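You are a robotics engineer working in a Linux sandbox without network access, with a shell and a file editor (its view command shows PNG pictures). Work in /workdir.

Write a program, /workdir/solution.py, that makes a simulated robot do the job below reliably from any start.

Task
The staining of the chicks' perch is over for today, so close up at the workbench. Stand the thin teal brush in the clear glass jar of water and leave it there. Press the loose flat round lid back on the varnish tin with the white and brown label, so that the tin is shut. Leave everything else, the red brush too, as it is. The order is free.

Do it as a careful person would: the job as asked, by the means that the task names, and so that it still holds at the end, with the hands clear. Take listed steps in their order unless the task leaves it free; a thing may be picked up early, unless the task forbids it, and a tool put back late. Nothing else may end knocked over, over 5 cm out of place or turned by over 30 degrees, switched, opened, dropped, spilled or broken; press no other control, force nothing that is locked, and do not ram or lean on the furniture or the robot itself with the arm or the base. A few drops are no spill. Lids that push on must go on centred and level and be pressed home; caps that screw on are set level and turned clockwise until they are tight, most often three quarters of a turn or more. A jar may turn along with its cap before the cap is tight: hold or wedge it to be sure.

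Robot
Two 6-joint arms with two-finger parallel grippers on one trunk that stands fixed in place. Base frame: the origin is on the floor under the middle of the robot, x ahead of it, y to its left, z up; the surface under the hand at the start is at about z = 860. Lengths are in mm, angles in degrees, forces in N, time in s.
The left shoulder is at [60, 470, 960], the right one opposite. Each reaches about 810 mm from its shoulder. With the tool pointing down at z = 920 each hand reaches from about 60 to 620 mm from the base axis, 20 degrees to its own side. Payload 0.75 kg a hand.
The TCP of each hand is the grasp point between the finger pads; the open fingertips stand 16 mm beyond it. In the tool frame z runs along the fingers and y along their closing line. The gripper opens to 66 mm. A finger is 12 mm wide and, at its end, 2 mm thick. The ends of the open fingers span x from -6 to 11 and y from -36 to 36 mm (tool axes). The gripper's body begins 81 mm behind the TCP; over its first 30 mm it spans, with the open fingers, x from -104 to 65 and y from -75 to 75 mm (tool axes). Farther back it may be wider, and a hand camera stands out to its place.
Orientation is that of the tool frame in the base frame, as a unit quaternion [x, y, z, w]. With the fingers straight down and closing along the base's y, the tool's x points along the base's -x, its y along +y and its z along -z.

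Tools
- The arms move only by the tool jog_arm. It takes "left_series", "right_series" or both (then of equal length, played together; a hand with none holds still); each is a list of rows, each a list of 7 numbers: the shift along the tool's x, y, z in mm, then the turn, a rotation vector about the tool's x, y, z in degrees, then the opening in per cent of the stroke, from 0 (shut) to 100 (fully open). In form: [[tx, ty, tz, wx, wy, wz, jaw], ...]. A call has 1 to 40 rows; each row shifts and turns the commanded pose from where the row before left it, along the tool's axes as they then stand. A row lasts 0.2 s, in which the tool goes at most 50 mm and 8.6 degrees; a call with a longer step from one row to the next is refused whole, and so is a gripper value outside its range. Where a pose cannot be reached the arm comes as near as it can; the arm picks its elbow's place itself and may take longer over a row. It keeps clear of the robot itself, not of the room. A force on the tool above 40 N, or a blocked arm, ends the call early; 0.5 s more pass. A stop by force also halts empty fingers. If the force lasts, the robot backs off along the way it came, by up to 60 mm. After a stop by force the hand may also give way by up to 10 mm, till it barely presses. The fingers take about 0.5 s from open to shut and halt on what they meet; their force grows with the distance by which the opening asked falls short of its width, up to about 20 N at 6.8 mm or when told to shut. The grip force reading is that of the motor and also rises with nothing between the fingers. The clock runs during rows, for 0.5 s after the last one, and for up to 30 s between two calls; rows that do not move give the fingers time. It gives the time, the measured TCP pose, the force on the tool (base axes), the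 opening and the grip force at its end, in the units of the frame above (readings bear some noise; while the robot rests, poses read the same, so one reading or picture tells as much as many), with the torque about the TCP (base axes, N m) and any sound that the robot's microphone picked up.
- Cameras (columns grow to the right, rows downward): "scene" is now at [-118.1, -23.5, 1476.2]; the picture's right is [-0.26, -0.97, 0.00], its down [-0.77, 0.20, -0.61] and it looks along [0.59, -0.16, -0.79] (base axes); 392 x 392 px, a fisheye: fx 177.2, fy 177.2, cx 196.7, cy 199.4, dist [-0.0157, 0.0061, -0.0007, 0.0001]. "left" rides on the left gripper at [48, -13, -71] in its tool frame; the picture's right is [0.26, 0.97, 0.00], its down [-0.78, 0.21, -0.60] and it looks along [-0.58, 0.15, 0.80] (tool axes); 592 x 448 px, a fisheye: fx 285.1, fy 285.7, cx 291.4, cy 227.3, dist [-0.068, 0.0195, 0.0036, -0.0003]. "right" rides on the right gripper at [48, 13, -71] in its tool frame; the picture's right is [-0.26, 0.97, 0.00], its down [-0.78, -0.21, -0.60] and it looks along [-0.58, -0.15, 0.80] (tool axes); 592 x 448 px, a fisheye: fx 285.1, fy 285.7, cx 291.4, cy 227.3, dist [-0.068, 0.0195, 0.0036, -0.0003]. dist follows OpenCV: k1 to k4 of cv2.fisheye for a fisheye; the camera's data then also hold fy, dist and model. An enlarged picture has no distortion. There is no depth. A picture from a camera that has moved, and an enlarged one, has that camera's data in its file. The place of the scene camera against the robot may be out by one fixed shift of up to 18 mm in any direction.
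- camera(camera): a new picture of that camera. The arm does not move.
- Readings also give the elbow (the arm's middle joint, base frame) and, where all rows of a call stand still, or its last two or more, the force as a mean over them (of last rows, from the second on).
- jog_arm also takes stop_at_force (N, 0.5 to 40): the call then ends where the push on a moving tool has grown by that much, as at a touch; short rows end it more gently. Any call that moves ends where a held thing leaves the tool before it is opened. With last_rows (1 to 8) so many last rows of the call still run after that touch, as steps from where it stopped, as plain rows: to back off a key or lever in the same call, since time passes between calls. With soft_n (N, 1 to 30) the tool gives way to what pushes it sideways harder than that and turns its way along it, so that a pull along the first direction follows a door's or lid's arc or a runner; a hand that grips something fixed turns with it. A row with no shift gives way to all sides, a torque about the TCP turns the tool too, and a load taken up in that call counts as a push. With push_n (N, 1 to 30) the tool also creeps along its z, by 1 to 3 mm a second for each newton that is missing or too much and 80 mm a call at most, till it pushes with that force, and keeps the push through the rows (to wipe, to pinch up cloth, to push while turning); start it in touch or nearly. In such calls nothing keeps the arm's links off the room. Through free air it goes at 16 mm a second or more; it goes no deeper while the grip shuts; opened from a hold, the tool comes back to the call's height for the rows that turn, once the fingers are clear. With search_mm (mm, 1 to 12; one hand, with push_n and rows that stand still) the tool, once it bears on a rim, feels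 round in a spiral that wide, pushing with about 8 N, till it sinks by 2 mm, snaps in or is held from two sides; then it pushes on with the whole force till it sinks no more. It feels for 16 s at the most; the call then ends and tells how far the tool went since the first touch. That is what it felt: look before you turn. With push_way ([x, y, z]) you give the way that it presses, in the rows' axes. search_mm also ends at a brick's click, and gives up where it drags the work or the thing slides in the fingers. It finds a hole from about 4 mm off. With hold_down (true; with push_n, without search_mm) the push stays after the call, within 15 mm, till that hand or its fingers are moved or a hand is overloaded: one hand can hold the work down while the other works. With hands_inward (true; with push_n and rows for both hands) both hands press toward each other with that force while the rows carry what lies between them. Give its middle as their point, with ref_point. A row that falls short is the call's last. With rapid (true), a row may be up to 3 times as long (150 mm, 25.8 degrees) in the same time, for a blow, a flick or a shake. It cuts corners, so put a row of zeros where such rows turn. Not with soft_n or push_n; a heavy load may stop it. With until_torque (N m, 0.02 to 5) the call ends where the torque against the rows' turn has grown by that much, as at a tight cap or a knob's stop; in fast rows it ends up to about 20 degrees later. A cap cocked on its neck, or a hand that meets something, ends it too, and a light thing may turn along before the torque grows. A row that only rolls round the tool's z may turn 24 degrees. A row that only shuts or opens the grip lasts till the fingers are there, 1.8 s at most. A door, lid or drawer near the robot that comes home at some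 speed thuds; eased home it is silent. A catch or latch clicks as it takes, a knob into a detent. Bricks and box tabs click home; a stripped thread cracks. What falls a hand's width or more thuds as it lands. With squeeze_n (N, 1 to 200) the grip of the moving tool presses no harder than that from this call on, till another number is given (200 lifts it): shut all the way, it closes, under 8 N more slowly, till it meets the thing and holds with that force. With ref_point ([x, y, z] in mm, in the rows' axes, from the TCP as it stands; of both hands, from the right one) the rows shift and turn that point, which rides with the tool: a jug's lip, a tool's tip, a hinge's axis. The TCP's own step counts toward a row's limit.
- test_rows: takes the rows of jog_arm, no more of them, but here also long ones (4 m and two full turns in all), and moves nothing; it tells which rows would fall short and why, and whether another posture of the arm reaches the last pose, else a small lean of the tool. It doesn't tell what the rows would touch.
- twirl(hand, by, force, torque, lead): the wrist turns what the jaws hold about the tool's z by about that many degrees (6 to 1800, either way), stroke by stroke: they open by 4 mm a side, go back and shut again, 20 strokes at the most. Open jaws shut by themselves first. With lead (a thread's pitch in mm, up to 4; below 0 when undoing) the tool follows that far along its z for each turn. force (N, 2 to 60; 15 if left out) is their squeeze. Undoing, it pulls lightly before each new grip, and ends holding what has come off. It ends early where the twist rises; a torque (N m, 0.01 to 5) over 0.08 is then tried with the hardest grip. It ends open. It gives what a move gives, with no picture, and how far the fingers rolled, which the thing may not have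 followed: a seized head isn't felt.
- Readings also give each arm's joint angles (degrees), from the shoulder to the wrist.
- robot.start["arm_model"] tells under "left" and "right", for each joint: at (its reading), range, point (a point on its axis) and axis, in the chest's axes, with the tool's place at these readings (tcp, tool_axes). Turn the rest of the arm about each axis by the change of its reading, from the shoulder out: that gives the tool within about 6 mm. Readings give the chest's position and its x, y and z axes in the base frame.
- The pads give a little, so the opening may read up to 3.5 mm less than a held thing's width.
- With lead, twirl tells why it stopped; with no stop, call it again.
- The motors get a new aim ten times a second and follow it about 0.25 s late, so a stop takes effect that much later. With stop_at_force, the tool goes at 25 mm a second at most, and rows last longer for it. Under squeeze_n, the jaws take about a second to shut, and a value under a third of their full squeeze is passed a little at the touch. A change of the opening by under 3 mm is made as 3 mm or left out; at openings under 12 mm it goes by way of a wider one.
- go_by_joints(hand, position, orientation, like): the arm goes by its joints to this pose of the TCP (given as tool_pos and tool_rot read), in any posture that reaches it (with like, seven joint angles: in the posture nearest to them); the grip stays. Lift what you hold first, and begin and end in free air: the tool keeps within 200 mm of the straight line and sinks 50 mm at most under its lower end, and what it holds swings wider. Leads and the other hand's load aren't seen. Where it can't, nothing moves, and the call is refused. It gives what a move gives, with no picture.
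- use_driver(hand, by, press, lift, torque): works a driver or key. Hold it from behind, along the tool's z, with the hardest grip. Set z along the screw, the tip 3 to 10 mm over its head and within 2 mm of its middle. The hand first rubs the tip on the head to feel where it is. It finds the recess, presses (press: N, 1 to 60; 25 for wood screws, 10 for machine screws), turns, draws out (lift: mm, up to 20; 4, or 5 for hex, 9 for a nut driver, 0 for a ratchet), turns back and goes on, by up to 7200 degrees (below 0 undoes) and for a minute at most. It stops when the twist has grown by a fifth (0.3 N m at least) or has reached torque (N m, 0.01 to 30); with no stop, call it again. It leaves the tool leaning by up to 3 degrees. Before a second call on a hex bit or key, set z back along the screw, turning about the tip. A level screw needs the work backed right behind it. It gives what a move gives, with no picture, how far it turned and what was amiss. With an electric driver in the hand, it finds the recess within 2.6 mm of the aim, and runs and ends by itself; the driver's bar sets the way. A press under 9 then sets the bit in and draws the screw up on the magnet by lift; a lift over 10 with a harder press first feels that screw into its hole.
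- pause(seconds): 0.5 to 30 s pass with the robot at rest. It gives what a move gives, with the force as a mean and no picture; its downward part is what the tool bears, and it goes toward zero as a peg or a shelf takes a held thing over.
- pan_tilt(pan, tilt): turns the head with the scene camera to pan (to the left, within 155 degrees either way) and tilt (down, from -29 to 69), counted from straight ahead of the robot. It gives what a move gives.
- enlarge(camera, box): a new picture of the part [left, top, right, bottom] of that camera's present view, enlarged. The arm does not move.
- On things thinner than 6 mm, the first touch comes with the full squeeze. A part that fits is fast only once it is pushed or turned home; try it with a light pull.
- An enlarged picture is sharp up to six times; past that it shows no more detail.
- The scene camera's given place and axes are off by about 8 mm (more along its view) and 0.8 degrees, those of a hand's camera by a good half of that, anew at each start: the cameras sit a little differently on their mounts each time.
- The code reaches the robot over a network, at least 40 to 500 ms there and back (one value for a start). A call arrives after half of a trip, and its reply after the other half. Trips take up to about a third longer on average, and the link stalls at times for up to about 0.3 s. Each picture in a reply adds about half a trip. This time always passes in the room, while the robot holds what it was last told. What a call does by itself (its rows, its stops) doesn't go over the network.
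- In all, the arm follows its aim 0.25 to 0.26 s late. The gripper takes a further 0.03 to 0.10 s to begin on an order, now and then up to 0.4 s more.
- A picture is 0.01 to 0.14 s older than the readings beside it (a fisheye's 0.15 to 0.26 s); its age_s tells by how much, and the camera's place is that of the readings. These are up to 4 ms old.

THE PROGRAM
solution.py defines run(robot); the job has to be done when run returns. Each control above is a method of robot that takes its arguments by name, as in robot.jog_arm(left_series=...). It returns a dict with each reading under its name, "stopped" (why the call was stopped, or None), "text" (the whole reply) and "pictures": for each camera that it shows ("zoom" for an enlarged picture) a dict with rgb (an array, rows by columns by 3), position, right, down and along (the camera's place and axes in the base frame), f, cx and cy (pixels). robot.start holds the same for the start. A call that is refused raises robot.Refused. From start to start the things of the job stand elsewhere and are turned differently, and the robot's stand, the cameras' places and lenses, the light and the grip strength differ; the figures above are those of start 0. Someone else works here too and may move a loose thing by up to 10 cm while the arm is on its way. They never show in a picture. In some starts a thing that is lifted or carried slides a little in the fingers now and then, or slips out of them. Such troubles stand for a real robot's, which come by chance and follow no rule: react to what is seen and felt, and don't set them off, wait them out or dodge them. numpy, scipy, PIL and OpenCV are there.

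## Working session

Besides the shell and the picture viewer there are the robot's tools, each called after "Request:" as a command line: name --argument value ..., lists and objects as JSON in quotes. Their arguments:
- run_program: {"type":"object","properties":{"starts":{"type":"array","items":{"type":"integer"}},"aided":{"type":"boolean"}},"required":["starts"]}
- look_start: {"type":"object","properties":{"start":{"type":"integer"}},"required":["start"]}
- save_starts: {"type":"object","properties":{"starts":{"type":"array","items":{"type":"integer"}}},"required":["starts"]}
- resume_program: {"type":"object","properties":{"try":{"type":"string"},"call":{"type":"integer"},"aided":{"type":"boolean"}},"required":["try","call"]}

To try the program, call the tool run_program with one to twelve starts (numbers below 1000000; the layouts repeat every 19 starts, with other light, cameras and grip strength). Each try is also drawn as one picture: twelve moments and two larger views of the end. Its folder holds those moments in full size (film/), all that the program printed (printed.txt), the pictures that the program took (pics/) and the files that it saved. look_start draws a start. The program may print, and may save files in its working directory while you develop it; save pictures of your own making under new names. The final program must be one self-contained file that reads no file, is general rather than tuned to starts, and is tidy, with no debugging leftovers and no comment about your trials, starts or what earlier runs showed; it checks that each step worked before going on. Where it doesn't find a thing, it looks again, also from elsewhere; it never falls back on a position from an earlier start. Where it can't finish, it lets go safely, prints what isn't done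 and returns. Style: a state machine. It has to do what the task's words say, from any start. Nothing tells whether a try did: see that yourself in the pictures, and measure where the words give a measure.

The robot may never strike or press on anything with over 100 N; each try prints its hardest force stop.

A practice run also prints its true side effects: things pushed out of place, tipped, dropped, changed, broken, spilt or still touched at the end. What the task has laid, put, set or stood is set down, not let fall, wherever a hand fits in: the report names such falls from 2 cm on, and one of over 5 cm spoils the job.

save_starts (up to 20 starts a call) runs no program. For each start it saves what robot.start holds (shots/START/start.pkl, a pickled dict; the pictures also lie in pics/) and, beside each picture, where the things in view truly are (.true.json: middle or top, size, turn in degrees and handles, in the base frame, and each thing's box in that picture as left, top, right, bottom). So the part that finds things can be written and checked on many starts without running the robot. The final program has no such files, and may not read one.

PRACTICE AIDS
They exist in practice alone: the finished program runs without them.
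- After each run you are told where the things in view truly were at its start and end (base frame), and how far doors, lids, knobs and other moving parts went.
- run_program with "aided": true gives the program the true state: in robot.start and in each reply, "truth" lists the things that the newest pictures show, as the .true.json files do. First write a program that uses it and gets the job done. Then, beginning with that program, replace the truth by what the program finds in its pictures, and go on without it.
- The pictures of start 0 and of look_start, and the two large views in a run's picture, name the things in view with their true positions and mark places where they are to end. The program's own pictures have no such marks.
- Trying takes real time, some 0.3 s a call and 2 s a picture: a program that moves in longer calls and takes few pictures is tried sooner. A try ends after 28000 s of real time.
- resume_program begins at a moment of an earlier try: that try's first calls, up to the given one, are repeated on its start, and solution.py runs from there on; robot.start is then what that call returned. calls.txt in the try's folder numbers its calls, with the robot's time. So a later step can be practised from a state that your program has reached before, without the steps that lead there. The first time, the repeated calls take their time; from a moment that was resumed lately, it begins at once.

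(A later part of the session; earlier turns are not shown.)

```bash
cd /workdir && cat src/g_job.py
```

```text
# ---------------------------------------------------------------- the state machine

class State(Enum):
    """Each state is named after the method that carries it out and returns the next one."""
    SURVEY = 'survey'
    SLIDE_LID_OUT = 'slide_lid_out'
    PINCH_LID = 'pinch_lid'
    LAY_LID = 'lay_lid'
    CENTRE_LID = 'centre_lid'
    PRESS_LID = 'press_lid'
    TAKE_BRUSH = 'take_brush'
    STAND_BRUSH = 'stand_brush'
    RECOVER = 'recover'
    DONE = 'done'


MOST_TRIES, MOST_SETBACKS = 7, 14
TOUCHING_FORCE, SLIDING_FORCE, SEATING_FORCE, PRESSING_FORCES = 3.0, 4.0, 8.0, (10.0, 16.0, 22.0)
SAG = 13.0                                  # the hanging brush is this much lower than the readings tell
CENTRED = 2.0                               # from the middle of the lid to that of the rim


class Job:
    def __init__(self, robot):
        self.rig = Rig(robot)
        self.arms = [Arm(self.rig, 'left'), Arm(self.rig, 'right')]
        self.bench = Bench(self.rig, self.arms)
        self.tries = Counter()
        self.taken = None                   # the arm that holds a thing, and the poses that would put it back
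        self.tin_shut = self.brush_standing = False

    def run(self):
        state = State.SURVEY
        while state is not State.DONE:
            self.tries[state] += 1
            try:
                if self.spent(state) and state not in (State.SURVEY, State.RECOVER):
                    raise Setback('tried too often')
                state = getattr(self, state.value)()
            except Setback as setback:
                print(f'{state.value}: {setback}')
                state = State.RECOVER
        if not self.tin_shut:
            print('Not done: the lid is not pressed home on the varnish tin.')
        if not self.brush_standing:
            print('Not done: the teal brush does not stand in the jar.')
        if self.tin_shut and self.brush_standing:
            print('Done: the tin is shut and the teal brush stands in the jar.')

    @property
    def snapped(self):
        return 'snap' in self.rig.heard

    def spent(self, *states):
        return any(self.tries[state] > MOST_TRIES for state in states)

    def survey(self):
        """With the hands out of the way, see how things stand and what is to be done next."""
        bench = self.bench
        for arm in self.arms:
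            arm.park()
        bench.gauge_camera()
        tin, jar, lid = (bench.locate(name) for name in ('tin', 'jar', 'lid'))
        self.tin_shut = tin and lid and self.snapped and self.lid_on_tin(12) and np.linalg.norm(self.lid_to_tin()) < 2.5
        self.brush_standing = jar and brush_in_jar(bench.view(bench['jar'] + 50 * UP, MEDIUM), bench['jar'])
        lid_steps = (State.SLIDE_LID_OUT, State.PINCH_LID, State.LAY_LID, State.CENTRE_LID, State.PRESS_LID)
        if tin and lid and not self.tin_shut and not self.spent(*lid_steps):
            return State.CENTRE_LID if self.lid_on_tin(TIN_RADIUS) else State.SLIDE_LID_OUT
        if jar and not self.brush_standing and not self.spent(State.TAKE_BRUSH, State.STAND_BRUSH):
            return State.TAKE_BRUSH if bench.locate('brush') else State.DONE
        return State.DONE

    def lid_on_tin(self, within):
        lid = self.bench['lid']
        return lid[2] > TIN_TOP - 30 and np.linalg.norm(flat(lid - self.bench['tin'])) < within

    def begin(self, plan):
        """Clear the other arm away and take the open hand to the plan's first pose."""
        for arm in self.arms:
            if arm is not plan.arm:
                arm.park()
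        plan.arm.open(STROKE)
        plan.arm.travel(plan.poses[0])
        plan.arm.jog()
        return plan

    def tie(self, arm, offset):
        """Note how far a thing lies for this hand's camera from where the scene camera saw it."""
        if np.linalg.norm(offset) > 70:
            raise Setback('the hand sees the thing in another place')
        for other in self.arms:
            if other is arm or not other.offset.any():
                other.offset = flat(offset)

    # ------------------------------------------------------------ the lid

    def see_lid(self, surface, view=None):
        """Where the scene camera sees the lid, which lies on a surface of this height."""
        view = view or self.bench.view(self.bench['lid'])
        dab = find_dab(view, surface, 50)
        if dab is None:
            raise Setback('the lid is not where it should be')
        self.bench.things['lid'] = view.levelled(dab.position, surface + DAB_HEIGHT)
        return self.bench['lid']

    def fix_lid(self, arm):
        """The lid's pose as the hand's camera sees it; the hand moves aside if glare hides the dab."""
        lid = self.bench['lid']
        for aside in (0, -35, 70):
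            if aside:
                arm.jog(35 * UP + aside * flat(arm.pose.axes[:, 0]))
            dab = find_dab(arm.look(), lid[2], 35)
            if dab is not None:
                self.tie(arm, dab.position - lid)
                return dab
        raise Setback('the hand does not see the lid')

    def refix_lid(self, arm, lid):
        """The lid's place after a closer look, unless a finger is in the way."""
        dab = find_dab(arm.look(), lid[2], 20, least_likeness=0.93)
        if dab is not None and distance(dab.position, lid) > 20:
            raise Setback('the lid has been moved')
        return lid if dab is None else dab.position

    def poise_over_lid(self, plan):
        """Bring the shut fingers just over the lid as planned; False if things have been moved meanwhile."""
        arm, (position, axes) = plan.arm, plan.poses[1]
        from_lid = position - arm.offset - self.bench['lid']
        self.begin(plan)
        if self.bench.moved('lid', 'tin', 'jar'):
            return False
        lid, level = self.fix_lid(arm)
        arm.opening = 0.0
        arm.reach(Pose(lid + level @ from_lid + 16 * UP, level @ axes), within=4)
        arm.reach(Pose(self.refix_lid(arm, lid) + level @ from_lid + 8 * UP, level @ axes), rounds=3)
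        return True

    def touch_lid(self, arm, surface):
        """Set the poised fingers on the lid, and tell where they then are from its middle."""
        planned = self.bench['lid']
        if distance(self.see_lid(surface), planned) > 8:
            raise Setback('the lid has been moved')
        arm.press(TOUCHING_FORCE, rest=8)
        return arm.pose.position - self.see_lid(surface)

    def edge_place(self):
        """The nearest place at the bench's edge to which the lid can be slid without meeting anything."""
        bench, lid = self.bench, self.see_lid(BENCH)
        edge = find_edge(bench.view(lid - 60 * AHEAD, WIDE), lid)
        if edge is None:
            raise Setback("the bench's edge is not to be seen")
        walls = flat(bench.walls('jar', 'tin'))
        for aside in sorted(range(-150, 151, 15), key=abs):
            place = np.array([edge + LID_FROM_EDGE, lid[1] + aside, lid[2]])
            gaps = [np.linalg.norm(walls - flat(point), axis=1).min() for point in np.linspace(lid, place, 12)]
            if min(gaps) > min(gaps[0] - 1, LID_RADIUS + 10) and gaps[-1] > LID_RADIUS + 20:
                return place
        raise Setback("the lid's way to the edge is blocked")

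    def slide_lid_out(self):
        """Slide the lid until its near side overhangs the bench."""
        goal = self.edge_place()
        if distance(goal, self.bench['lid']) < 7:
            return State.PINCH_LID
        arm, _ = plan = plan_slide_out(self.bench, goal)
        if not self.poise_over_lid(plan):
            return State.SLIDE_LID_OUT
        finger, lid = self.touch_lid(arm, BENCH), self.bench['lid']
        for _ in range(14):
            way = (goal - lid) * [1, 0.5, 0]
            if np.linalg.norm(way) < 3 or distance(arm.pose.position - lid, finger) > 16:
                break
            arm.press(SLIDING_FORCE, limited(0.8 * way, 35))
            lid = self.see_lid(BENCH)
        arm.jog(60 * UP, step=10)
        return State.PINCH_LID if abs(self.see_lid(BENCH)[0] - goal[0]) < 7 else State.SLIDE_LID_OUT

    def pinch_lid(self):
        """Take the overhanging edge of the lid between the fingers and lift it."""
        arm, poses = self.begin(plan_pinch(self.bench))
        axes = poses[0].axes
        if self.bench.moved('lid'):
            return State.SURVEY
        lid = self.fix_lid(arm).position
        arm.opening = LID_OPENING
        arm.reach(pinch_poses(lid, axes)[1], within=3)
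        _, before, around, lifted = pinch_poses(self.refix_lid(arm, lid), axes)
        arm.reach(around, step=6)
        for arm.opening, rise in ((26.0, 11), (0.0, 8)):
            arm.jog(rise * UP, rest=3)
        self.taken = Plan(arm, [lifted, Pose(around.position + 12 * UP, axes), before])
        arm.load = [0, 0, LID_RADIUS] + LID_RADIUS * spokes(np.arange(0.0, 360.0, 45.0))[:, [0, 2, 1]]
        arm.check_hold()
        arm.reach(lifted, step=8, within=15)
        return State.LAY_LID

    def lay_lid(self):
        """Carry the lid to the tin and lay it on the rim, a little short of the middle."""
        bench, arm = self.bench, self.taken.arm
        _, poses = plan_laying(bench, arm)
        axes, planned = poses[0].axes, bench['tin']
        arm.travel(Pose(poses[0].position + 70 * UP, axes))
        if bench.moved('tin', 'jar'):
            return State.LAY_LID
        arm.reach(poses[0], within=10)
        for height in (12, 0, 0, 0, 0):
            view = bench.view(at_height(bench['tin'], TIN_TOP - 20), CLOSE + 3)
            held = arm.pose.position + arm.pose.axes @ middle_of(arm.load) - arm.offset
            tin, dab = find_tin(view), find_dab(view, held[2], 35)
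            bench.things['tin'] = bench['tin'] if tin is None else tin
            if dab is None or distance(dab.position, held) > 70:
                raise Setback('the lid is not seen in the hand')
            if distance(bench['tin'], planned) > 20:
                return State.LAY_LID
            miss = laying_place(bench['tin'], axes) - dab.position
            if np.linalg.norm(miss) < 3:
                break
            arm.reach(Pose(arm.pose.position + miss + height * UP, axes), step=5)
        arm.open(22.0)
        arm.jog(poses[2].position - poses[1].position, step=8)
        self.see_lid(TIN_TOP, bench.view(at_height(bench['tin'], TIN_TOP)))
        return State.CENTRE_LID

    def lid_to_tin(self):
        """The way from the middle of the lid that lies on the tin to the middle of the rim."""
        view = self.bench.view(self.bench['tin'] + 15 * UP)
        tin = find_tin(view)
        if tin is not None:
            self.bench.things['tin'] = tin
        return flat(self.bench['tin'] - self.see_lid(TIN_TOP, view))

    def centre_lid(self):
        """Slide the lid to the middle of the rim, where it may already snap under the finger."""
        bench, way = self.bench, self.lid_to_tin()
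        self.rig.heard = ''
        if np.linalg.norm(way) < CENTRED and self.tries[State.PRESS_LID] % 2 == 0:
            return State.PRESS_LID
        arm, (_, start, end) = plan = plan_centring(bench)
        rest = way - (end.position - start.position)
        if not self.poise_over_lid(plan):
            return State.SURVEY
        finger, way, tin = self.touch_lid(arm, TIN_TOP), self.lid_to_tin(), bench['tin']
        for _ in range(14):
            astray = distance(bench['tin'], tin) > 3 or distance(arm.pose.position - bench['lid'], finger) > 9
            if self.snapped or astray or distance(way, rest) < np.clip(np.linalg.norm(rest), CENTRED - 0.5, 3):
                break
            arm.press(SEATING_FORCE if np.linalg.norm(way) < 4 else TOUCHING_FORCE, limited(0.7 * (way - rest), 10))
            way = self.lid_to_tin()
        arm.lift_off()
        return State.PRESS_LID if np.linalg.norm(self.lid_to_tin()) < CENTRED + 1 else State.CENTRE_LID

    def press_lid(self):
        """Press on the middle of the lid, ever harder, until it has been heard to snap."""
        arm, _ = plan = plan_press(self.bench)
        if not self.poise_over_lid(plan):
            return State.SURVEY
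        arm.press(TOUCHING_FORCE, rest=8)
        for force in PRESSING_FORCES:
            arm.press(force, rest=5)
            if self.snapped:
                break
        arm.lift_off()
        return State.SURVEY

    # ------------------------------------------------------------ the brush

    def take_brush(self):
        """Grip the brush near the end of its handle and lift it."""
        bench = self.bench
        arm, (_, (position, axes), _) = self.begin(plan_grasp(bench))
        from_end = position - arm.offset - bench['brush'][0]
        if bench.moved('brush', 'jar', 'tin'):
            return State.TAKE_BRUSH
        brush = find_brush(arm.look())
        if brush is None or distance(brush, bench['brush']) > 70:
            raise Setback('the hand does not see the brush')
        self.tie(arm, middle_of(brush) - middle_of(bench['brush']))
        way = unit(brush[1] - brush[0])
        arm.opening = BRUSH_OPENING
        arm.reach(Pose(brush[0] + from_end + 22 * UP, axes), within=4)
        shifts = [end - brush[0] for handle in find_handles(arm.look()) for end in handle]
        shift = min(shifts, key=np.linalg.norm, default=np.inf)
        if np.linalg.norm(shift) > 30:
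            raise Setback('the brush has been moved')
        brush += shift - (shift @ way) * way
        grip = Pose(brush[0] + from_end, axes)
        arm.reach(Pose(grip.position + 2 * UP, axes), step=6, within=3, rounds=2)
        arm.press(TOUCHING_FORCE, rest=8)
        arm.jog(4 * UP)
        arm.opening = 0.0
        arm.jog(rest=4)
        lifted = Pose(grip.position + 50 * UP, axes)
        self.taken = Plan(arm, [lifted, Pose(grip.position + 3 * UP, axes), lifted])
        arm.load = (brush - arm.pose.position) @ axes * [1, 0, 1]
        arm.check_hold()
        arm.reach(lifted, step=8, within=15)
        return State.STAND_BRUSH

    def stand_brush(self):
        """Turn the bristles down, lower them to the jar's floor and let the handle lean on the rim."""
        bench, arm = self.bench, self.taken.arm
        _, (over, down, back) = plan_standing(bench, arm)
        aim = over.position + over.axes @ arm.load[1] - arm.offset - bench['jar']
        arm.travel(over)
        arm.reach(over, within=6)
        if bench.moved('jar', 'tin'):
            return State.STAND_BRUSH
        for _ in range(5):
            view = bench.view(at_height(bench['jar'], JAR_TOP + 40), MEDIUM)
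            end, tip = arm.pose.position - arm.offset - SAG * UP + arm.load @ arm.pose.axes.T
            way = unit(tip - end)
            brush, jar = find_held_brush(view, end + HANDLE_LENGTH * way, way), find_jar(view)
            if brush is None:
                raise Setback('the brush is not seen in the hand')
            if (jar is None or distance(jar, bench['jar']) > 5) and bench.moved('jar'):
                return State.STAND_BRUSH
            if way @ brush[1] < np.cos(np.radians(6)):
                seen = brush[0] - np.outer([BRUSH_LENGTH, 0], brush[1])
                arm.load = (seen + arm.offset + SAG * UP - arm.pose.position) @ arm.pose.axes
                return State.STAND_BRUSH
            miss = bench['jar'] + aim - brush[0]
            if np.linalg.norm(flat(miss)) < 4:
                break
            arm.reach(Pose(arm.pose.position + miss, over.axes))
        else:
            raise Setback('the brush does not come over the jar')
        arm.reach(Pose(arm.pose.position + miss + down.position - over.position, over.axes), 8, 6, rounds=2)
        arm.open(BRUSH_OPENING)
        arm.jog(back.position - down.position, step=8)
        return State.SURVEY

    # ------------------------------------------------------------ after a setback

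    def recover(self):
        """Put back whatever is still held, and take the hands away."""
        for arm in self.arms:
            try:
                self.let_go(arm)
                arm.park()
            except Setback as setback:
                print(f'recover: {setback}')
        if self.tries[State.RECOVER] >= MOST_SETBACKS:
            return State.DONE
        return State.RECOVER if any(arm.holding for arm in self.arms) else State.SURVEY

    def let_go(self, arm):
        if arm.holding and arm.load is not None:
            over, down, away = self.taken.poses
            arm.travel(over)
            arm.reach(down, step=6, within=4)
            arm.open(BRUSH_OPENING)
            arm.reach(away, step=8, within=10)
        arm.open(BRUSH_OPENING if arm.holding else arm.opening)
        if arm.lowest(arm.joints) < TRAVEL_HEIGHT:
            arm.jog(-40 * arm.pose.axes[:, 2], step=8)


def run(robot):
    Job(robot).run()
```

```bash
cd /workdir && cat src/a_head.py src/d_arm.py
```

```text
"""Close up at the workbench: stand the teal brush in the water jar and shut the varnish tin.

The brush is taken by its handle, turned bristles down and lowered into the jar.
The lid is wider than the grip, so it is slid over the bench's edge, pinched there,
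laid on the tin, slid to the middle of the rim and pressed until it snaps.
Lengths are in mm and angles in degrees, in the robot's base frame.
"""
from collections import Counter, namedtuple
from enum import Enum
from itertools import cycle, islice, product, takewhile

import cv2
import numpy as np
from scipy.ndimage import median_filter
from scipy.optimize import least_squares
from scipy.spatial.transform import Rotation

BENCH = 860.0
UP = np.array([0.0, 0.0, 1.0])
AHEAD = np.array([1.0, 0.0, 0.0])

LID_RADIUS, LID_HEIGHT = 49.5, 3.5
DAB_RADIUS, DAB_HEIGHT = 16.1, 2.0          # the varnish dab in the middle of the lid
TIN_RADIUS, TIN_HEIGHT = 53.2, 117.0
OPENING_RADIUS, OPENING_DEPTH = 46.5, 4.0
LABEL_TOP, LABEL_BOTTOM = 5.8, 110.1        # below the tin's rim
JAR_RADIUS, JAR_HEIGHT, JAR_FLOOR, MOUTH_RADIUS = 41.0, 110.0, 5.5, 34.0
WATER_RADIUS, WATER_HEIGHT = 38.4, 62.2
BRUSH_LENGTH, HANDLE_LENGTH, BRUSH_RADIUS = 199.0, 134.0, 5.0
TIN_TOP, JAR_TOP = BENCH + TIN_HEIGHT, BENCH + JAR_HEIGHT
FINGERTIP = np.array([3.5, 0.0, 16.0])      # the middle of the fingers' ends, in the tool frame


# ---------------------------------------------------------------- geometry

Pose = namedtuple('Pose', 'position axes')


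def turn(axis, degrees):
    """Rotation matrix about the x, y or z axis."""
    c, s = np.cos(np.radians(degrees)), np.sin(np.radians(degrees))
    return np.array({'x': [[1, 0, 0], [0, c, -s], [0, s, c]],
                     'y': [[c, 0, s], [0, 1, 0], [-s, 0, c]],
                     'z': [[c, -s, 0], [s, c, 0], [0, 0, 1]]}[axis], float)


def turn_by(vector):
    return Rotation.from_rotvec(vector, degrees=True).as_matrix()


def turn_vector(matrix):
    return Rotation.from_matrix(matrix).as_rotvec(degrees=True)


def unit(v):
    return v / (np.linalg.norm(v, axis=-1, keepdims=True) + 1e-12)


def flat(v):
    return np.asarray(v, float) * [1, 1, 0]


def at_height(point, z):
    return np.array([point[0], point[1], z], float)


def heading(v):
    return float(np.degrees(np.arctan2(v[1], v[0])))


def spokes(degrees):
    """Level unit vectors with these headings."""
    a = np.radians(degrees)
    return np.stack([np.cos(a), np.sin(a), np.zeros_like(a)], -1)


def wrap(degrees):
    return (degrees + 180.0) % 360.0 - 180.0


def distance(a, b):
    return float(np.linalg.norm(np.asarray(a) - b, axis=-1).max())


def limited(v, length):
    return v * min(1.0, length / (np.linalg.norm(v) + 1e-9))


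# ---------------------------------------------------------------- the arms

JOINT_RANGE = np.array([[-170, -100, 6, -170, 18, -171], [170, 66, 172, 170, 121, 171]])
ELBOW = np.array([59.55, 0.0, 300.0])       # from the shoulder, with all joints at zero
FOREARM, HAND, WRIST_REACH, STROKE = 300.0, 200.0, 595.0, 66.0
TRAVEL_HEIGHT = TIN_TOP + 35
HAND_BOX = [140, 0, 440, 300]               # the part of a hand camera's picture around and beyond the fingertips


class Setback(Exception):
    """A step has not worked."""


class Refusal(Setback):
    """The robot has not taken a call."""


def tool_axes(bearing, dip, roll=0.0):
    """Axes of a tool that points toward this heading and this far below the level."""
    return turn('z', bearing) @ turn('y', dip + 90) @ turn('z', roll)


def hand_boxes(opening):
    """Boxes in the tool frame that hold the hand, each as its two opposite corners."""
    body = [[[-35, -35, -260], [35, 35, -110]],         # wrist
            [[-114, -28, -155], [0, 28, -102]],         # block on the back of the hand
            [[-26, -75, -116], [26, 75, -80]],          # rail of the fingers
            [[20, -30, -104], [66, 30, -66]]]           # camera
    finger = np.array([[[-29, 0, -80], [29, 28, -35]],
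                       [[-19, 0, -35], [20, 20, -5]],
                       [[-6, 0, -5], [11, 6, 16]]]) + [0, opening / 2, 0]
    return np.concatenate([body, finger, np.sort(finger * [1, -1, 1], axis=1)])


def clearance(pose, opening, points):
    """Least distance from the hand to the points."""
    local = ((points - pose.position) @ pose.axes)[:, None]
    boxes = hand_boxes(opening)
    return np.linalg.norm(local - np.clip(local, boxes[:, 0], boxes[:, 1]), axis=-1).min(initial=1000.0)


def cylinder(middle, radius, height):
    """Points on the wall and the top of an upright cylinder."""
    ring = spokes(np.arange(0.0, 360.0, 10.0))
    wall = [radius * ring + z * UP for z in np.linspace(-height / 2, height / 2, 8)]
    return middle + np.concatenate([*wall, radius / 2 * ring + height / 2 * UP])


class Rig:
    """The link to the robot, with its latest readings and the sounds it has heard."""

    def __init__(self, robot):
        self.robot = robot
        self.readings = dict(robot.start)
        self.heard = ''

    def call(self, tool, **arguments):
        try:
            reply = getattr(self.robot, tool)(**arguments)
        except self.robot.Refused as refusal:
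            raise Refusal(f'{tool} was refused: {refusal}') from refusal
        self.readings.update(reply)
        self.heard += ' '.join(line for line in reply['text'].splitlines() if line.startswith('heard'))
        if reply.get('stopped'):
            raise Setback(f'{tool} was stopped: {reply["stopped"]}')
        return reply

    def enlarge(self, camera, box):
        return View(self.call('enlarge', camera=camera, box=[int(edge) for edge in box])['pictures']['zoom'])


class Arm:
    """One arm with its gripper and camera."""

    def __init__(self, rig, name):
        self.rig, self.name = rig, name
        self.side = 1 if name == 'left' else -1
        self.shoulder = np.array([60.0, 470.0 * self.side, 960.0])
        self.opening = STROKE
        self.mount_error = None
        self.offset = np.zeros(3)           # where the readings put a place, less where the scene camera does
        self.load = None                    # points of the held thing, in the tool frame

    @property
    def pose(self):
        readings = self.rig.readings
        return Pose(np.array(readings[f'{self.name}_tool_pos'], float),
                    Rotation.from_quat(readings[f'{self.name}_tool_rot']).as_matrix())

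    @property
    def joints(self):
        return np.delete(self.rig.readings[f'{self.name}_joint angles'], 2)

    @property
    def width(self):
        return self.rig.readings[f'{self.name}_width']

    @property
    def holding(self):
        return self.opening == 0 and self.width > 0.8

    def pose_at(self, joints):
        upper = turn('z', -self.side * joints[0]) @ turn('y', joints[1])
        fore = upper @ turn('y', joints[2])
        axes = fore @ turn('z', -self.side * joints[3]) @ turn('y', joints[4]) @ turn('z', -self.side * joints[5])
        return Pose(self.shoulder + upper @ ELBOW + FOREARM * fore[:, 2] + HAND * axes[:, 2], axes)

    def joints_at(self, pose):
        """Joint angles for a pose, with the wrist always bent the same way; None if it is out of easy reach."""
        wrist = pose.position - HAND * pose.axes[:, 2] - self.shoulder
        span, upper = np.linalg.norm(wrist), np.linalg.norm(ELBOW)
        if span > WRIST_REACH or np.linalg.norm(flat(wrist)) < 130:
            return None
        rise, shoulder, elbow, crank = np.degrees(np.arccos([
            wrist[2] / span, (upper ** 2 + span ** 2 - FOREARM ** 2) / (2 * upper * span),
            (span ** 2 - upper ** 2 - FOREARM ** 2) / (2 * upper * FOREARM), ELBOW[2] / upper]))
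        hand = (turn('z', heading(wrist)) @ turn('y', rise - shoulder + elbow)).T @ pose.axes
        joints = np.array([-self.side * heading(wrist), rise - shoulder - crank, elbow + crank,
                           -self.side * heading(hand[:, 2]), np.degrees(np.arccos(np.clip(hand[2, 2], -1, 1))),
                           -self.side * heading(hand[2] * [-1, 1, 0])])
        return joints if np.all(JOINT_RANGE[0] < joints) and np.all(joints < JOINT_RANGE[1]) else None

    def can_follow(self, poses):
        """Whether the arm reaches these poses, one after the other, without a wide swing of a joint."""
        path = list(takewhile(lambda joints: joints is not None, map(self.joints_at, poses)))
        return len(path) == len(poses) and np.abs(np.diff(path, axis=0)).max() < 60

    def lowest(self, joints):
        """Height of the lowest point of the hand and its load."""
        points = [corner for box in hand_boxes(self.opening) for corner in product(*box.T)]
        points += [] if self.load is None else list(self.load)
        pose = self.pose_at(joints)
        return pose.position[2] + (np.array(points) @ pose.axes[2]).min()

    def raised(self, joints):
        """This posture, lifted straight up or else at the shoulder, until the hand is above the things."""
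        while self.lowest(joints) < TRAVEL_HEIGHT and joints[1] > JOINT_RANGE[0, 1]:
            position, axes = self.pose_at(joints)
            higher = self.joints_at(Pose(position + 6 * UP, axes))
            straight = higher is not None and np.abs(higher - joints).max() < 10
            joints = higher if straight else joints - [0, 1, 0, 0, 0, 0]
        return joints

    def route(self, start, end):
        """Postures from one raised posture to another between which the hand stays high."""
        widest = np.abs(end - start)[:5].max()
        high = min(self.lowest(joints) for joints in np.linspace(start, end, 12)) > TRAVEL_HEIGHT - 10
        if np.abs(end - start).max() < 10 or (widest < 70 and high):
            return [end]
        middle = self.raised((start + end) / 2)
        return self.route(start, middle) + self.route(middle, end)

    def travel(self, pose):
        """Go over the things on the bench to a pose."""
        goal = self.joints_at(pose)
        if goal is None:
            raise Setback(f'the {self.name} arm cannot reach there')
        start = self.raised(self.joints)
        for joints in [start, *self.route(start, self.raised(goal)), goal]:
            if np.abs(joints - self.joints).max() > 2:
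                self.swing(joints)

    def swing(self, joints):
        """Go to a nearby posture by the joints, or else in a straight line."""
        pose = self.pose_at(joints)
        try:
            self.rig.call('go_by_joints', hand=self.name, position=pose.position.tolist(),
                          orientation=Rotation.from_matrix(pose.axes).as_quat().tolist(),
                          like=np.insert(joints, 2, 0.0).tolist())
        except Refusal:
            self.reach(pose, within=15, rounds=2)
        self.check_hold()

    def lift_off(self):
        """Take the fingers off a thing by the shoulder alone, so that no sideways strain drags it along."""
        self.swing(self.joints - [0, 5, 0, 0, 0, 0])

    def park(self):
        self.travel(Pose(self.shoulder + [240, 0, 200], tool_axes(0, 90)))
        self.open(STROKE)
        if self.mount_error is None:
            self.jog()
            self.look()

    def jog(self, shift=(0.0, 0.0, 0.0), spin=(0.0, 0.0, 0.0), step=20.0, rest=2, **options):
        """Shift the aim along the base's axes and turn it about the tool's, by up to step mm a row."""
        count = int(np.clip(np.ceil(max(np.linalg.norm(shift) / step, np.linalg.norm(spin) / 5)), 1, 40 - rest))
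        shift, spin, axes = np.divide(shift, count), np.divide(spin, count), self.pose.axes
        rows = [[*(shift @ axes @ turn_by(k * spin)), *spin] for k in range(count)] + [[0.0] * 6] * rest
        series = [[*map(float, row), 100 * self.opening / STROKE] for row in rows]
        self.rig.call('jog_arm', **{f'{self.name}_series': series}, **options)
        self.check_hold()

    def reach(self, goal, step=15.0, within=2.0, rounds=4):
        """Go straight to a pose, and make up for what the soft joints leave of the way."""
        for _ in range(rounds):
            position, axes = self.pose
            self.jog(goal.position - position, turn_vector(axes.T @ goal.axes), step)
            if distance(self.pose.position, goal.position) < within:
                return

    def press(self, force, shift=(0.0, 0.0, 0.0), rest=3):
        """Bear down with this force while shifting sideways."""
        self.jog(shift, step=4.0, rest=rest, push_n=force, push_way=(-UP @ self.pose.axes).tolist())

    def open(self, opening):
        self.load = None
        if opening != self.opening:
            self.opening = opening
            self.jog(rest=3)

    def check_hold(self):
        if self.load is not None and not self.holding:
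            raise Setback(f'the {self.name} hand is empty')

    def look(self):
        """A view from the hand's camera, put right by what it shows of the open fingertips."""
        view = self.rig.enlarge(self.name, HAND_BOX)
        position, axes = self.pose
        if self.mount_error is None and self.width > 30:
            self.mount_error = find_mount_error(view, position, axes, self.width)
        if self.mount_error is not None:
            view.position += axes @ self.mount_error
        return view
```

```bash
cd /workdir && cat src/e_bench.py src/f_plan.py
```

```text
# ---------------------------------------------------------------- what is on the bench

CLOSE, MEDIUM, WIDE = 30, 42, 54            # half widths of enlargements, in pixels of the scene picture
FINDERS = {'tin': find_tin, 'jar': find_jar, 'lid': find_lid, 'brush': find_brush}


def middle_of(thing):
    return np.reshape(thing, (-1, 3)).mean(0)


class Bench:
    """Where the scene camera last saw the tin, the jar, the lid and the brush."""

    def __init__(self, rig, arms):
        self.rig, self.arms = rig, arms
        self.things = dict.fromkeys(FINDERS)
        self.pan = self.overview = self.height_error = None

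    def __getitem__(self, name):
        if self.things[name] is None:
            raise Setback(f'the {name} is not to be seen')
        return self.things[name]

    def turn_head(self, pan):
        if pan != self.pan:
            self.rig.call('pan_tilt', pan=pan, tilt=50)
            self.rig.call('pause', seconds=0.5)
            self.pan, self.overview = pan, View(self.rig.call('camera', camera='scene')['pictures']['scene'])

    def view(self, point, half=CLOSE):
        middle = np.clip(self.overview.project(point), half, self.overview.size - half).round()
        view = self.rig.enlarge('scene', [*(middle - half), *(middle + half)])
        view.position[2] -= self.height_error or 0.0
        return view

    def sweep(self):
        for y in (30, -250, 310):
            yield self.view(np.array([380.0, y, BENCH + 20]), WIDE)

    def other_views(self):
        """Views with the head turned, then from the hands."""
        for pan in (35, -35):
            self.turn_head(pan)
            yield from self.sweep()
        for arm in self.arms:
            views = []
            for y in (330, 90):
                arm.travel(Pose(np.array([300.0, arm.side * y, 1120.0]), tool_axes(0, 80)))
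                views.append(arm.look())
                views[-1].position -= arm.offset
            arm.park()
            yield from views

    def search(self, name, views):
        """Find a thing in one of the views, and then closely if the scene camera can."""
        for view in views:
            rough = FINDERS[name](view)
            if rough is not None:
                close = FINDERS[name](self.view(middle_of(rough)))
                return rough if close is None else close
        return None

    def track(self, name):
        """Where a thing is now; it is sought first where it was."""
        last = self.things[name]
        found = None if last is None else FINDERS[name](self.view(middle_of(last)))
        return found if found is not None and distance(found, last) < 20 else self.search(name, self.sweep())

    def locate(self, name):
        """Find a thing afresh while the arms are parked, from elsewhere too if need be."""
        self.turn_head(0)
        found = self.track(name)
        if found is None:
            found = self.search(name, self.other_views())
            self.turn_head(0)
        self.things[name] = found
        return found is not None

    def gauge_camera(self):
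        """Learn from the tin's known height how much too high the scene camera's given place is."""
        if self.height_error is None and self.locate('tin'):
            top = fit_tin(self.view(self['tin']))
            self.height_error = None if top is None else top[2] - TIN_TOP

    def moved(self, *names):
        """Look at these things again, and tell whether one of them has been moved."""
        shifts = [0.0]
        for name in names:
            found = None if self.things[name] is None else self.track(name)
            if found is not None and distance(middle_of(found), middle_of(self.things[name])) < 150:
                shifts.append(distance(found, self.things[name]))
                self.things[name] = found
        return max(shifts) > 12

    def walls(self, *names):
        """Points on the jar or the tin, for keeping clear of them."""
        sizes = {'jar': (JAR_RADIUS, JAR_HEIGHT), 'tin': (TIN_RADIUS, TIN_HEIGHT)}
        seen = [cylinder(self.things[name], *sizes[name]) for name in names if self.things[name] is not None]
        return np.concatenate([np.zeros((0, 3)), *seen])

    def hidden(self, point, radius, pose, opening):
        """How far a hand in this pose reaches into the scene camera's view of a ball about the point."""
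        sight = point + np.outer(np.arange(0.0, 300.0, 6.0), unit(self.overview.position - point))
        return max(0.0, radius - clearance(pose, opening, sight))

    def bearing(self, point):
        return heading(point - self.overview.position)


# ---------------------------------------------------------------- choosing how to hold the hand

Plan = namedtuple('Plan', 'arm poses')

GRIPS_FROM_END = (38.0, 48.0, 58.0)         # where the brush's handle may be taken
BRUSH_OPENING, LID_OPENING = 26.0, 40.0
BRUSH_LEAN = 8.0                            # away from the hand, so that it comes to rest on the far rim
TIP_OVER_JAR = JAR_TOP + 35
FINGER_SPOT = 28.0                          # from the lid's middle to the finger that slides it on the bench
SEATING_SPOTS = (24.0, 31.0)                # the same on the tin
LID_FROM_EDGE = 19.0                        # from the bench's edge to the middle of the lid that is to be pinched
SLIDING_DIP, PINCH_DIP, LAYING_DIP = 87.0, 30.0, 4.0
PINCH_FLOOR = BENCH + 7                     # any lower, the pinching hand would meet the robot's own body
LAYING_OFFSET = 27.0                        # the lid is laid this far short, so that the lower finger clears the tin


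def best_plan(options, walls, openings, purpose):
    """The cheapest of (cost, arm, poses) that its arm can follow; a lack of room beside the walls costs too."""
    best, least = None, np.inf
    for cost, arm, poses in sorted(options, key=lambda option: option[0]):
        if cost >= least:
            break
        plan = Plan(arm, [Pose(position + arm.offset, axes) for position, axes in poses])
        if arm.can_follow(plan.poses):
            room = min(clearance(pose, opening, walls) for pose, opening in zip(poses, openings))
            cost += 4 * max(0.0, 15 - room)
            if room > 3 and cost < least:
                best, least = plan, cost
    if best is None:
        raise Setback(f'there is no room or reach to {purpose}')
    return best


def touching(point, axes):
    """The pose in which the ends of the shut fingers just touch a level surface at this point."""
    position = point - axes @ FINGERTIP
    return Pose(position + 6 * abs(axes[2, 0]) * UP, axes)


def plan_grasp(bench):
    """Poses to look at the brush, to grip it with the bristles toward the tool's x, and to lift it."""
    brush, options = bench['brush'], []
    for from_end, tilt, cant, skew in product(GRIPS_FROM_END, range(-30, 31, 10), (0, -8, 8), (0, -10, 10)):
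        axes = tool_axes(heading(brush[0] - brush[1]) + skew, 90 + tilt) @ turn('x', cant)
        grip = touching(at_height(brush[0] + from_end * unit(brush[1] - brush[0]), BENCH), axes)
        poses = [Pose(grip.position + axes @ [70, 0, -95], axes), grip, Pose(grip.position + 50 * UP, axes)]
        cost = 0.7 * from_end + tilt ** 2 / 10 + 3 * abs(cant) + 2 * abs(skew)
        options += [(cost + 0.2 * distance(arm.shoulder, bench['jar']), arm, poses) for arm in bench.arms]
    return best_plan(options, bench.walls('jar', 'tin'), (STROKE + 20, BRUSH_OPENING), 'take the brush')


def plan_standing(bench, arm):
    """Poses with the held brush's tip over the jar and on its floor, and for drawing back."""
    jar, (end, tip), options = bench['jar'], arm.load, []
    way = unit(tip - end)
    for swing, lean, short in product(range(-135, 136, 15), (BRUSH_LEAN, 0.0, -BRUSH_LEAN), (8.0, 16.0)):
        bearing = bench.bearing(jar) + swing
        axes = tool_axes(bearing, lean + np.degrees(np.arcsin(way[2])), -heading(way))
        aim = jar - short * spokes(bearing)
        poses = [Pose(at_height(aim, z) - axes @ tip, axes) for z in (TIP_OVER_JAR, BENCH + JAR_FLOOR)]
        poses.append(Pose(poses[1].position - 45 * spokes(bearing) + 25 * UP, axes))
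        handle = poses[0].position + axes @ (end + (HANDLE_LENGTH - 40) * way)
        hidden = max(bench.hidden(point, 25, poses[0], 10) for point in (handle, jar))
        cost = 0.3 * abs(swing + 80 * arm.side) + 3 * (BRUSH_LEAN - lean + short) + 4 * hidden
        options.append((cost, arm, poses))
    return best_plan(options, bench.walls('jar', 'tin'), [BRUSH_OPENING] * 3, 'stand the brush in the jar')


def looking(arm, point, axes):
    """A pose about these axes from which the hand sees a point between its fingers; it leans out to a far one."""
    outward = flat(point - arm.shoulder)
    axes = turn_by(np.clip((np.linalg.norm(outward) - 440) / 6, 0, 25) * unit(np.cross(outward, UP))) @ axes
    return Pose(point + axes @ [35, 0, -90], axes)


def plan_slide(bench, slides):
    """Poses to look at the lid, to touch it and to have slid it, for one of the slides: (cost, spot, goal).

    The shut fingers stand as upright as they can, for only then do they take the lid along.
    """
    lid, walls, options = bench['lid'], bench.walls('jar', 'tin'), []
    walls = walls[walls[:, 2] > lid[2]]
    for (cost, spot, goal), swing, cant in product(slides, range(-180, 180, 15), (0, -7, 7, -14, 14)):
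        axes = tool_axes(bench.bearing(goal) + swing, SLIDING_DIP) @ turn('x', cant)
        start, end = (touching(place + spot + (LID_HEIGHT - DAB_HEIGHT) * UP, axes) for place in (lid, goal))
        cost += 0.1 * abs(swing) + 0.5 * cant ** 2
        cost += 3 * (bench.hidden(lid, DAB_RADIUS, start, 0) + bench.hidden(goal, DAB_RADIUS, end, 0))
        for arm in bench.arms:
            stretch = np.linalg.norm(flat(end.position - arm.shoulder))
            options.append((cost + 0.1 * stretch, arm, [looking(arm, lid, axes), start, end]))
    return best_plan(options, walls, (STROKE + 20, 0, 0), 'slide the lid')


def plan_slide_out(bench, goal):
    """The finger bears beyond the lid's middle, where the bench still carries it."""
    return plan_slide(bench, [(0, FINGER_SPOT * spokes(side), goal) for side in (-80, -60, -30, 30, 60, 80)])


def plan_centring(bench):
    """Slide the lid to the middle of the tin, or at first part of the way if that is easier.

    The finger bears over the tin but behind the lid's middle, lest the leading edge dip into the opening.
    """
    lid, slides = bench['lid'], []
    goal = at_height(bench['tin'], lid[2])
    way, left = unit(goal - lid), distance(goal, lid)
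    for radius, side in product(SEATING_SPOTS, np.outer([-1, 1], range(55, 180, 30)).flat):
        spot = radius * spokes(heading(way) + side)
        stages = ((0, goal, abs(side) > 100 or left < 3),
                  (30, goal - 11 * way, abs(side) > 100 and left > 18),
                  (200, lid + 11 * way, abs(side) > 80 and left > 28))
        if distance(lid + spot, goal) < OPENING_RADIUS:
            slides += [(2 * radius + cost, spot, end) for cost, end, safe in stages if safe]
    return plan_slide(bench, slides)


def plan_press(bench):
    """Poses to look at the centred lid and to touch its middle; leaning fingers do not drag it away again."""
    lid, options = bench['lid'], []
    for arm, dip in product(bench.arms, (74, 66, 58)):
        axes = tool_axes(heading(lid - arm.shoulder), dip)
        poses = [looking(arm, lid, axes), touching(lid + (LID_HEIGHT - DAB_HEIGHT) * UP, axes)]
        options.append((distance(arm.shoulder, lid) - dip, arm, poses))
    return best_plan(options, bench.walls('jar'), (STROKE, 0), 'press the lid')


def pinch_poses(lid, axes):
    """Poses to look at the overhanging lid, before it, around its edge, and with it lifted."""
    inward = unit(flat(axes[:, 2]))
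    return [Pose(at_height(lid - back * inward, max(lid[2] + rise, PINCH_FLOOR)), axes)
            for back, rise in ((95, 55), (80, 12), (47, 5), (47, 80))]


def plan_pinch(bench):
    lid, options = at_height(bench['lid'], BENCH + DAB_HEIGHT), []
    for arm, bearing in product(bench.arms, (0, -15, 15)):
        poses = pinch_poses(lid, tool_axes(bearing, PINCH_DIP, -90 * arm.side))
        far = [distance(arm.shoulder - arm.offset, place) for place in (bench['tin'], lid)]
        options.append((2 * abs(bearing) + np.dot(far, [0.5, 0.07]), arm, poses))
    return best_plan(options, bench.walls('jar', 'tin'), [LID_OPENING] * 4, 'pinch the lid')


def laying_place(tin, axes):
    """Where the middle of the held lid is to be when the fingers open."""
    return at_height(tin, TIN_TOP + DAB_HEIGHT + 3) - LAYING_OFFSET * unit(flat(axes[:, 2]))


def plan_laying(bench, arm):
    """Poses with the held lid over the tin and on it, and for drawing back; the hand stays beside the view."""
    tin, options = bench['tin'], []
    for bearing in range(-90, 91, 10):
        axes = tool_axes(bearing, LAYING_DIP, -90 * arm.side)
        place = laying_place(tin, axes)
        down = place - axes @ middle_of(arm.load)
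        poses = [Pose(position, axes) for position in (down + 40 * UP, down, down - 50 * spokes(bearing))]
        options.append((abs(bearing - bench.bearing(tin) + 40 * arm.side), arm, poses))
    return best_plan(options, bench.walls('jar'), [LID_OPENING] * 3, 'lay the lid on the tin')
```

```bash
cd /workdir && cat dev/harness.py; cat dev/x3.py; cat res.py; cat dev/seat.py; cat log.sh; cat ed.py; ls runs | tail -30
```

```text
# ======== dev harness
import pickle as _pk, inspect as _ins
np.set_printoptions(precision=1, suppress=True, linewidth=220)
import builtins as _b
def print(*a):
    with open('log.txt', 'a') as f: _b.print(*a, file=f)
_T = {}; _N = [0]; _K = {'teal brush': 'br', 'water jar': 'jar', 'wood varnish tin': 'tin', 'lid': 'lid'}
def _f(v): return None if v is None else _f(v.position) + _f(v.axes[:2, 2] * 57.3) if isinstance(v, Pose) else np.round(np.asarray(v, float), 1).tolist()
class _Spy:
    def __init__(s, r): s.r = r; s.start = r.start; s.Refused = r.Refused
    def __getattr__(s, tool):
        def call(**a):
            _N[0] += 1
            r = getattr(s.r, tool)(**a); ch = []
            t = r.get('truth') or []
            for th in (t.get('things', t) if isinstance(t, dict) else t):
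                k = _K.get(th['name'])
                if k:
                    v = [int(c) for c in th['centre']] + [int(th['yaw']), int(th['tilt'])] + ([int(th['foot_top_z'][0])] if k in ('br', 'lid') else [])
                    if _T.get(k) != v: ch.append(f'{k}={v}')
                    _T[k] = v
            extra = [l for l in r['text'].split('\n') if not l.startswith(('left', 'right', 'chest', 'head ', 'clock', 'stops so'))]
            who = '<'.join(f.function for f in _ins.stack(0)[2:5])
            if tool in ('jog_arm', 'go_by_joints'):
                h = a.get('hand') or ('left' if 'left_series' in a else 'right')
                print(f'#{_N[0]} t{r["clock"]} {h[0]} {who}', a.get('push_n', ''), r[h + '_tool_pos'], 'F', r[h + '_ft_force'], 'w', r[h + '_width'], *([np.delete(r[h + '_joint angles'], 2).round().astype(int).tolist(), np.delete(a['like'], 2).round().astype(int).tolist()[3:]] if 'like' in a else []), *ch, *extra)
            elif tool == 'enlarge':
                P = dict(r['pictures']['zoom']); P['rgb'] = cv2.imencode('.png', np.asarray(P['rgb']))[1]
                _pk.dump(dict(P=P, last={k: v for k, v in r.items() if k not in ('pictures', 'truth')}, truth=r.get('truth'), who=who, T=dict(_T), dz=_J[0].bench.height_error), open(f'p{_N[0]:03d}_{a["camera"]}.pkl', 'wb'))
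                print(f'#{_N[0]} pic {a["camera"]} {who}', *ch)
            return r
        return call
def _wrap(name):
    g = globals()[name]
    def w(*a, **k):
        r = g(*a, **k); print('     ', name, _f(r)); return r
    globals()[name] = w
    for k in FINDERS:
        if FINDERS[k] is g: FINDERS[k] = w
for _n in ('find_tin', 'find_jar', 'find_dab', 'find_brush', 'find_edge', 'find_held_brush', 'brush_in_jar', 'find_mount_error'): _wrap(_n)
_bp = best_plan
def best_plan(options, walls, openings, purpose):
    p = _bp(options, walls, openings, purpose)
    o = [o for o in options if o[1] is p.arm and o[2][1].axes is p.poses[1].axes][0]
    room = min(clearance(a, b, walls) for a, b in zip(o[2], openings))
    print('  PLAN', purpose, p.arm.name, 'cost/room', _f([o[0], room]), 'z', _f(p.poses[1].axes[2] * 57.3), 'q', _f(p.arm.joints_at(p.poses[0])), 'off', _f(p.arm.offset)); return p
def _st(n):
    g = getattr(Job, n)
    def w(self): print('STATE', n); return g(self)
    setattr(Job, n, w)
for _s in State:
    if _s is not State.DONE: _st(_s.value)
_J = []
def run(robot):
    _J.append(Job(_Spy(robot))); _J[0].run()
    print('END', {s.value: n for s, n in _J[0].tries.items() if n > 1}, _T)

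def run(robot):
    J = Job(_Spy(robot)); _J.append(J); arm = min(J.arms, key=lambda a: a.pose.position[2]); arm.opening = 0.
    J.rig.call('camera', camera='scene'); z0 = arm.pose.position; o = []
    def rep(tag):
        o.append(f"{tag}:{(np.array(_T['lid'][:2]) - _T['tin'][:2]).tolist()}{_T['lid'][5]} F{J.rig.readings[arm.name + '_ft_force'][2]:.0f} d{_f(arm.pose.position - z0)}{' SNAP' if J.snapped else ''}".replace(', ', ',')); J.rig.heard = ''
    for f in (10, 13, 16, 19, 22, 25, 28):
        try: arm.press(f, rest=8)
        except Setback as e: o.append('STOP')
        rep(f)
    arm.lift_off(); rep('lift')
    _b.print(*o, sep=' | ')
import sys,glob,re
from itertools import groupby
for r in sorted(glob.glob(f'/workdir/runs/{sys.argv[1]}*'),key=lambda r:(r.split('_')[0],int(r.split('start')[1]))):
    import os
    L=open(r+('/log.txt' if os.path.exists(r+'/log.txt') else '/printed.txt')).read().splitlines(); s=int(r.split('start')[1])
    E=[re.sub(r"'jar'.*?\], |'|stopped( in row \d+)? \(\w+ hand\): |; the commanded pose.*|\(the readings.*|: the tin is shut.*",'',l)[:210] for l in L if not re.match(r'#| |STATE|\.|$',l)]
    from collections import Counter
    print(r.split('/')[-1],f'L{s%19}',*[e+(f' x{n}' if n>1 else '') for e,n in Counter(E).items()],sep=' | ')
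import sys,re,ast,numpy as np,glob
for run in sys.argv[1:]:
    L=open(f'/workdir/runs/{run}/log.txt').read().splitlines(); on=False; T={}; tin=None; out=None
    for l in L:
        for k,v in re.findall(r'(tin|lid)=(\[.*?\])',l): T[k]=np.array(eval(v))
        if l.startswith('STATE'): on='press_lid' in l or 'centre' in l; p0=None
        if not on: continue
        if 'PLAN' in l: print(l[20:])
        m=re.match(r'#(\d+) t\S+ . jog<press<\w+ (\S+) (\[.*?\]) F (\[.*?\])',l)
        if m:
            p=np.array(eval(m[3])); p0=p if p0 is None else p0
            out=f"#{m[1]} f{float(m[2]):.0f} d{(p-p0).round(1).tolist()} F{np.round(eval(m[4])).astype(int).tolist()} true{(T['lid'][:2]-T['tin'][:2]).tolist()} tin{T['tin'][:2].tolist()} y{T['lid'][3]}"+(' SNAP' if 'snap' in l else '')
        if 'find_tin [' in l: tin=np.array(eval(l[l.index('['):]))
        if 'find_dab [' in l and out:
            d=np.array(eval(l[l.index('['):]))[:3]; c=np.array([-110,0,1480]); d=c+(d-c)*(979-c[2])/(d[2]-c[2]); print(out.replace(', ',','),'see',(d-tin)[:2].round(1)); out=None
#!/bin/sh
# log.sh RUN FROM_PATTERN N
grep -v 'pic scene enlarge<view<[a-z_]*$' /workdir/runs/$1/log.txt | grep -A$3 -m1 "$2" | cut -c1-${4:-170}
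def sub(f,a,b):
    p='/workdir/'+(f if '/' in f else [x for x in __import__('glob').glob('src/*.py') if x[4]==f][0]); s=open(p).read()
    assert s.count(a)==1,(s.count(a),a); open(p,'w').write(s.replace(a,b))
def between(f,a,b,new):
    p='/workdir/'+(f if '/' in f else [x for x in __import__('glob').glob('src/*.py') if x[4]==f][0]); s=open(p).read()
    assert s.count(a)==1,(s.count(a),a); i=s.index(a); j=s.index(b,i); open(p,'w').write(s[:i]+new+s[j:])
025_start6
025_start7
025_start8
025_start9
026_start0
027_start5
028_start0
028_start1
028_start4
028_start5
028_start8
028_start9
029_start1
029_start10
029_start12
029_start5
029_start8
029_start9
030_start8
031_start10
031_start11
031_start13
031_start14
031_start15
031_start16
031_start17
031_start18
031_start8
032_start14
033_start14
```

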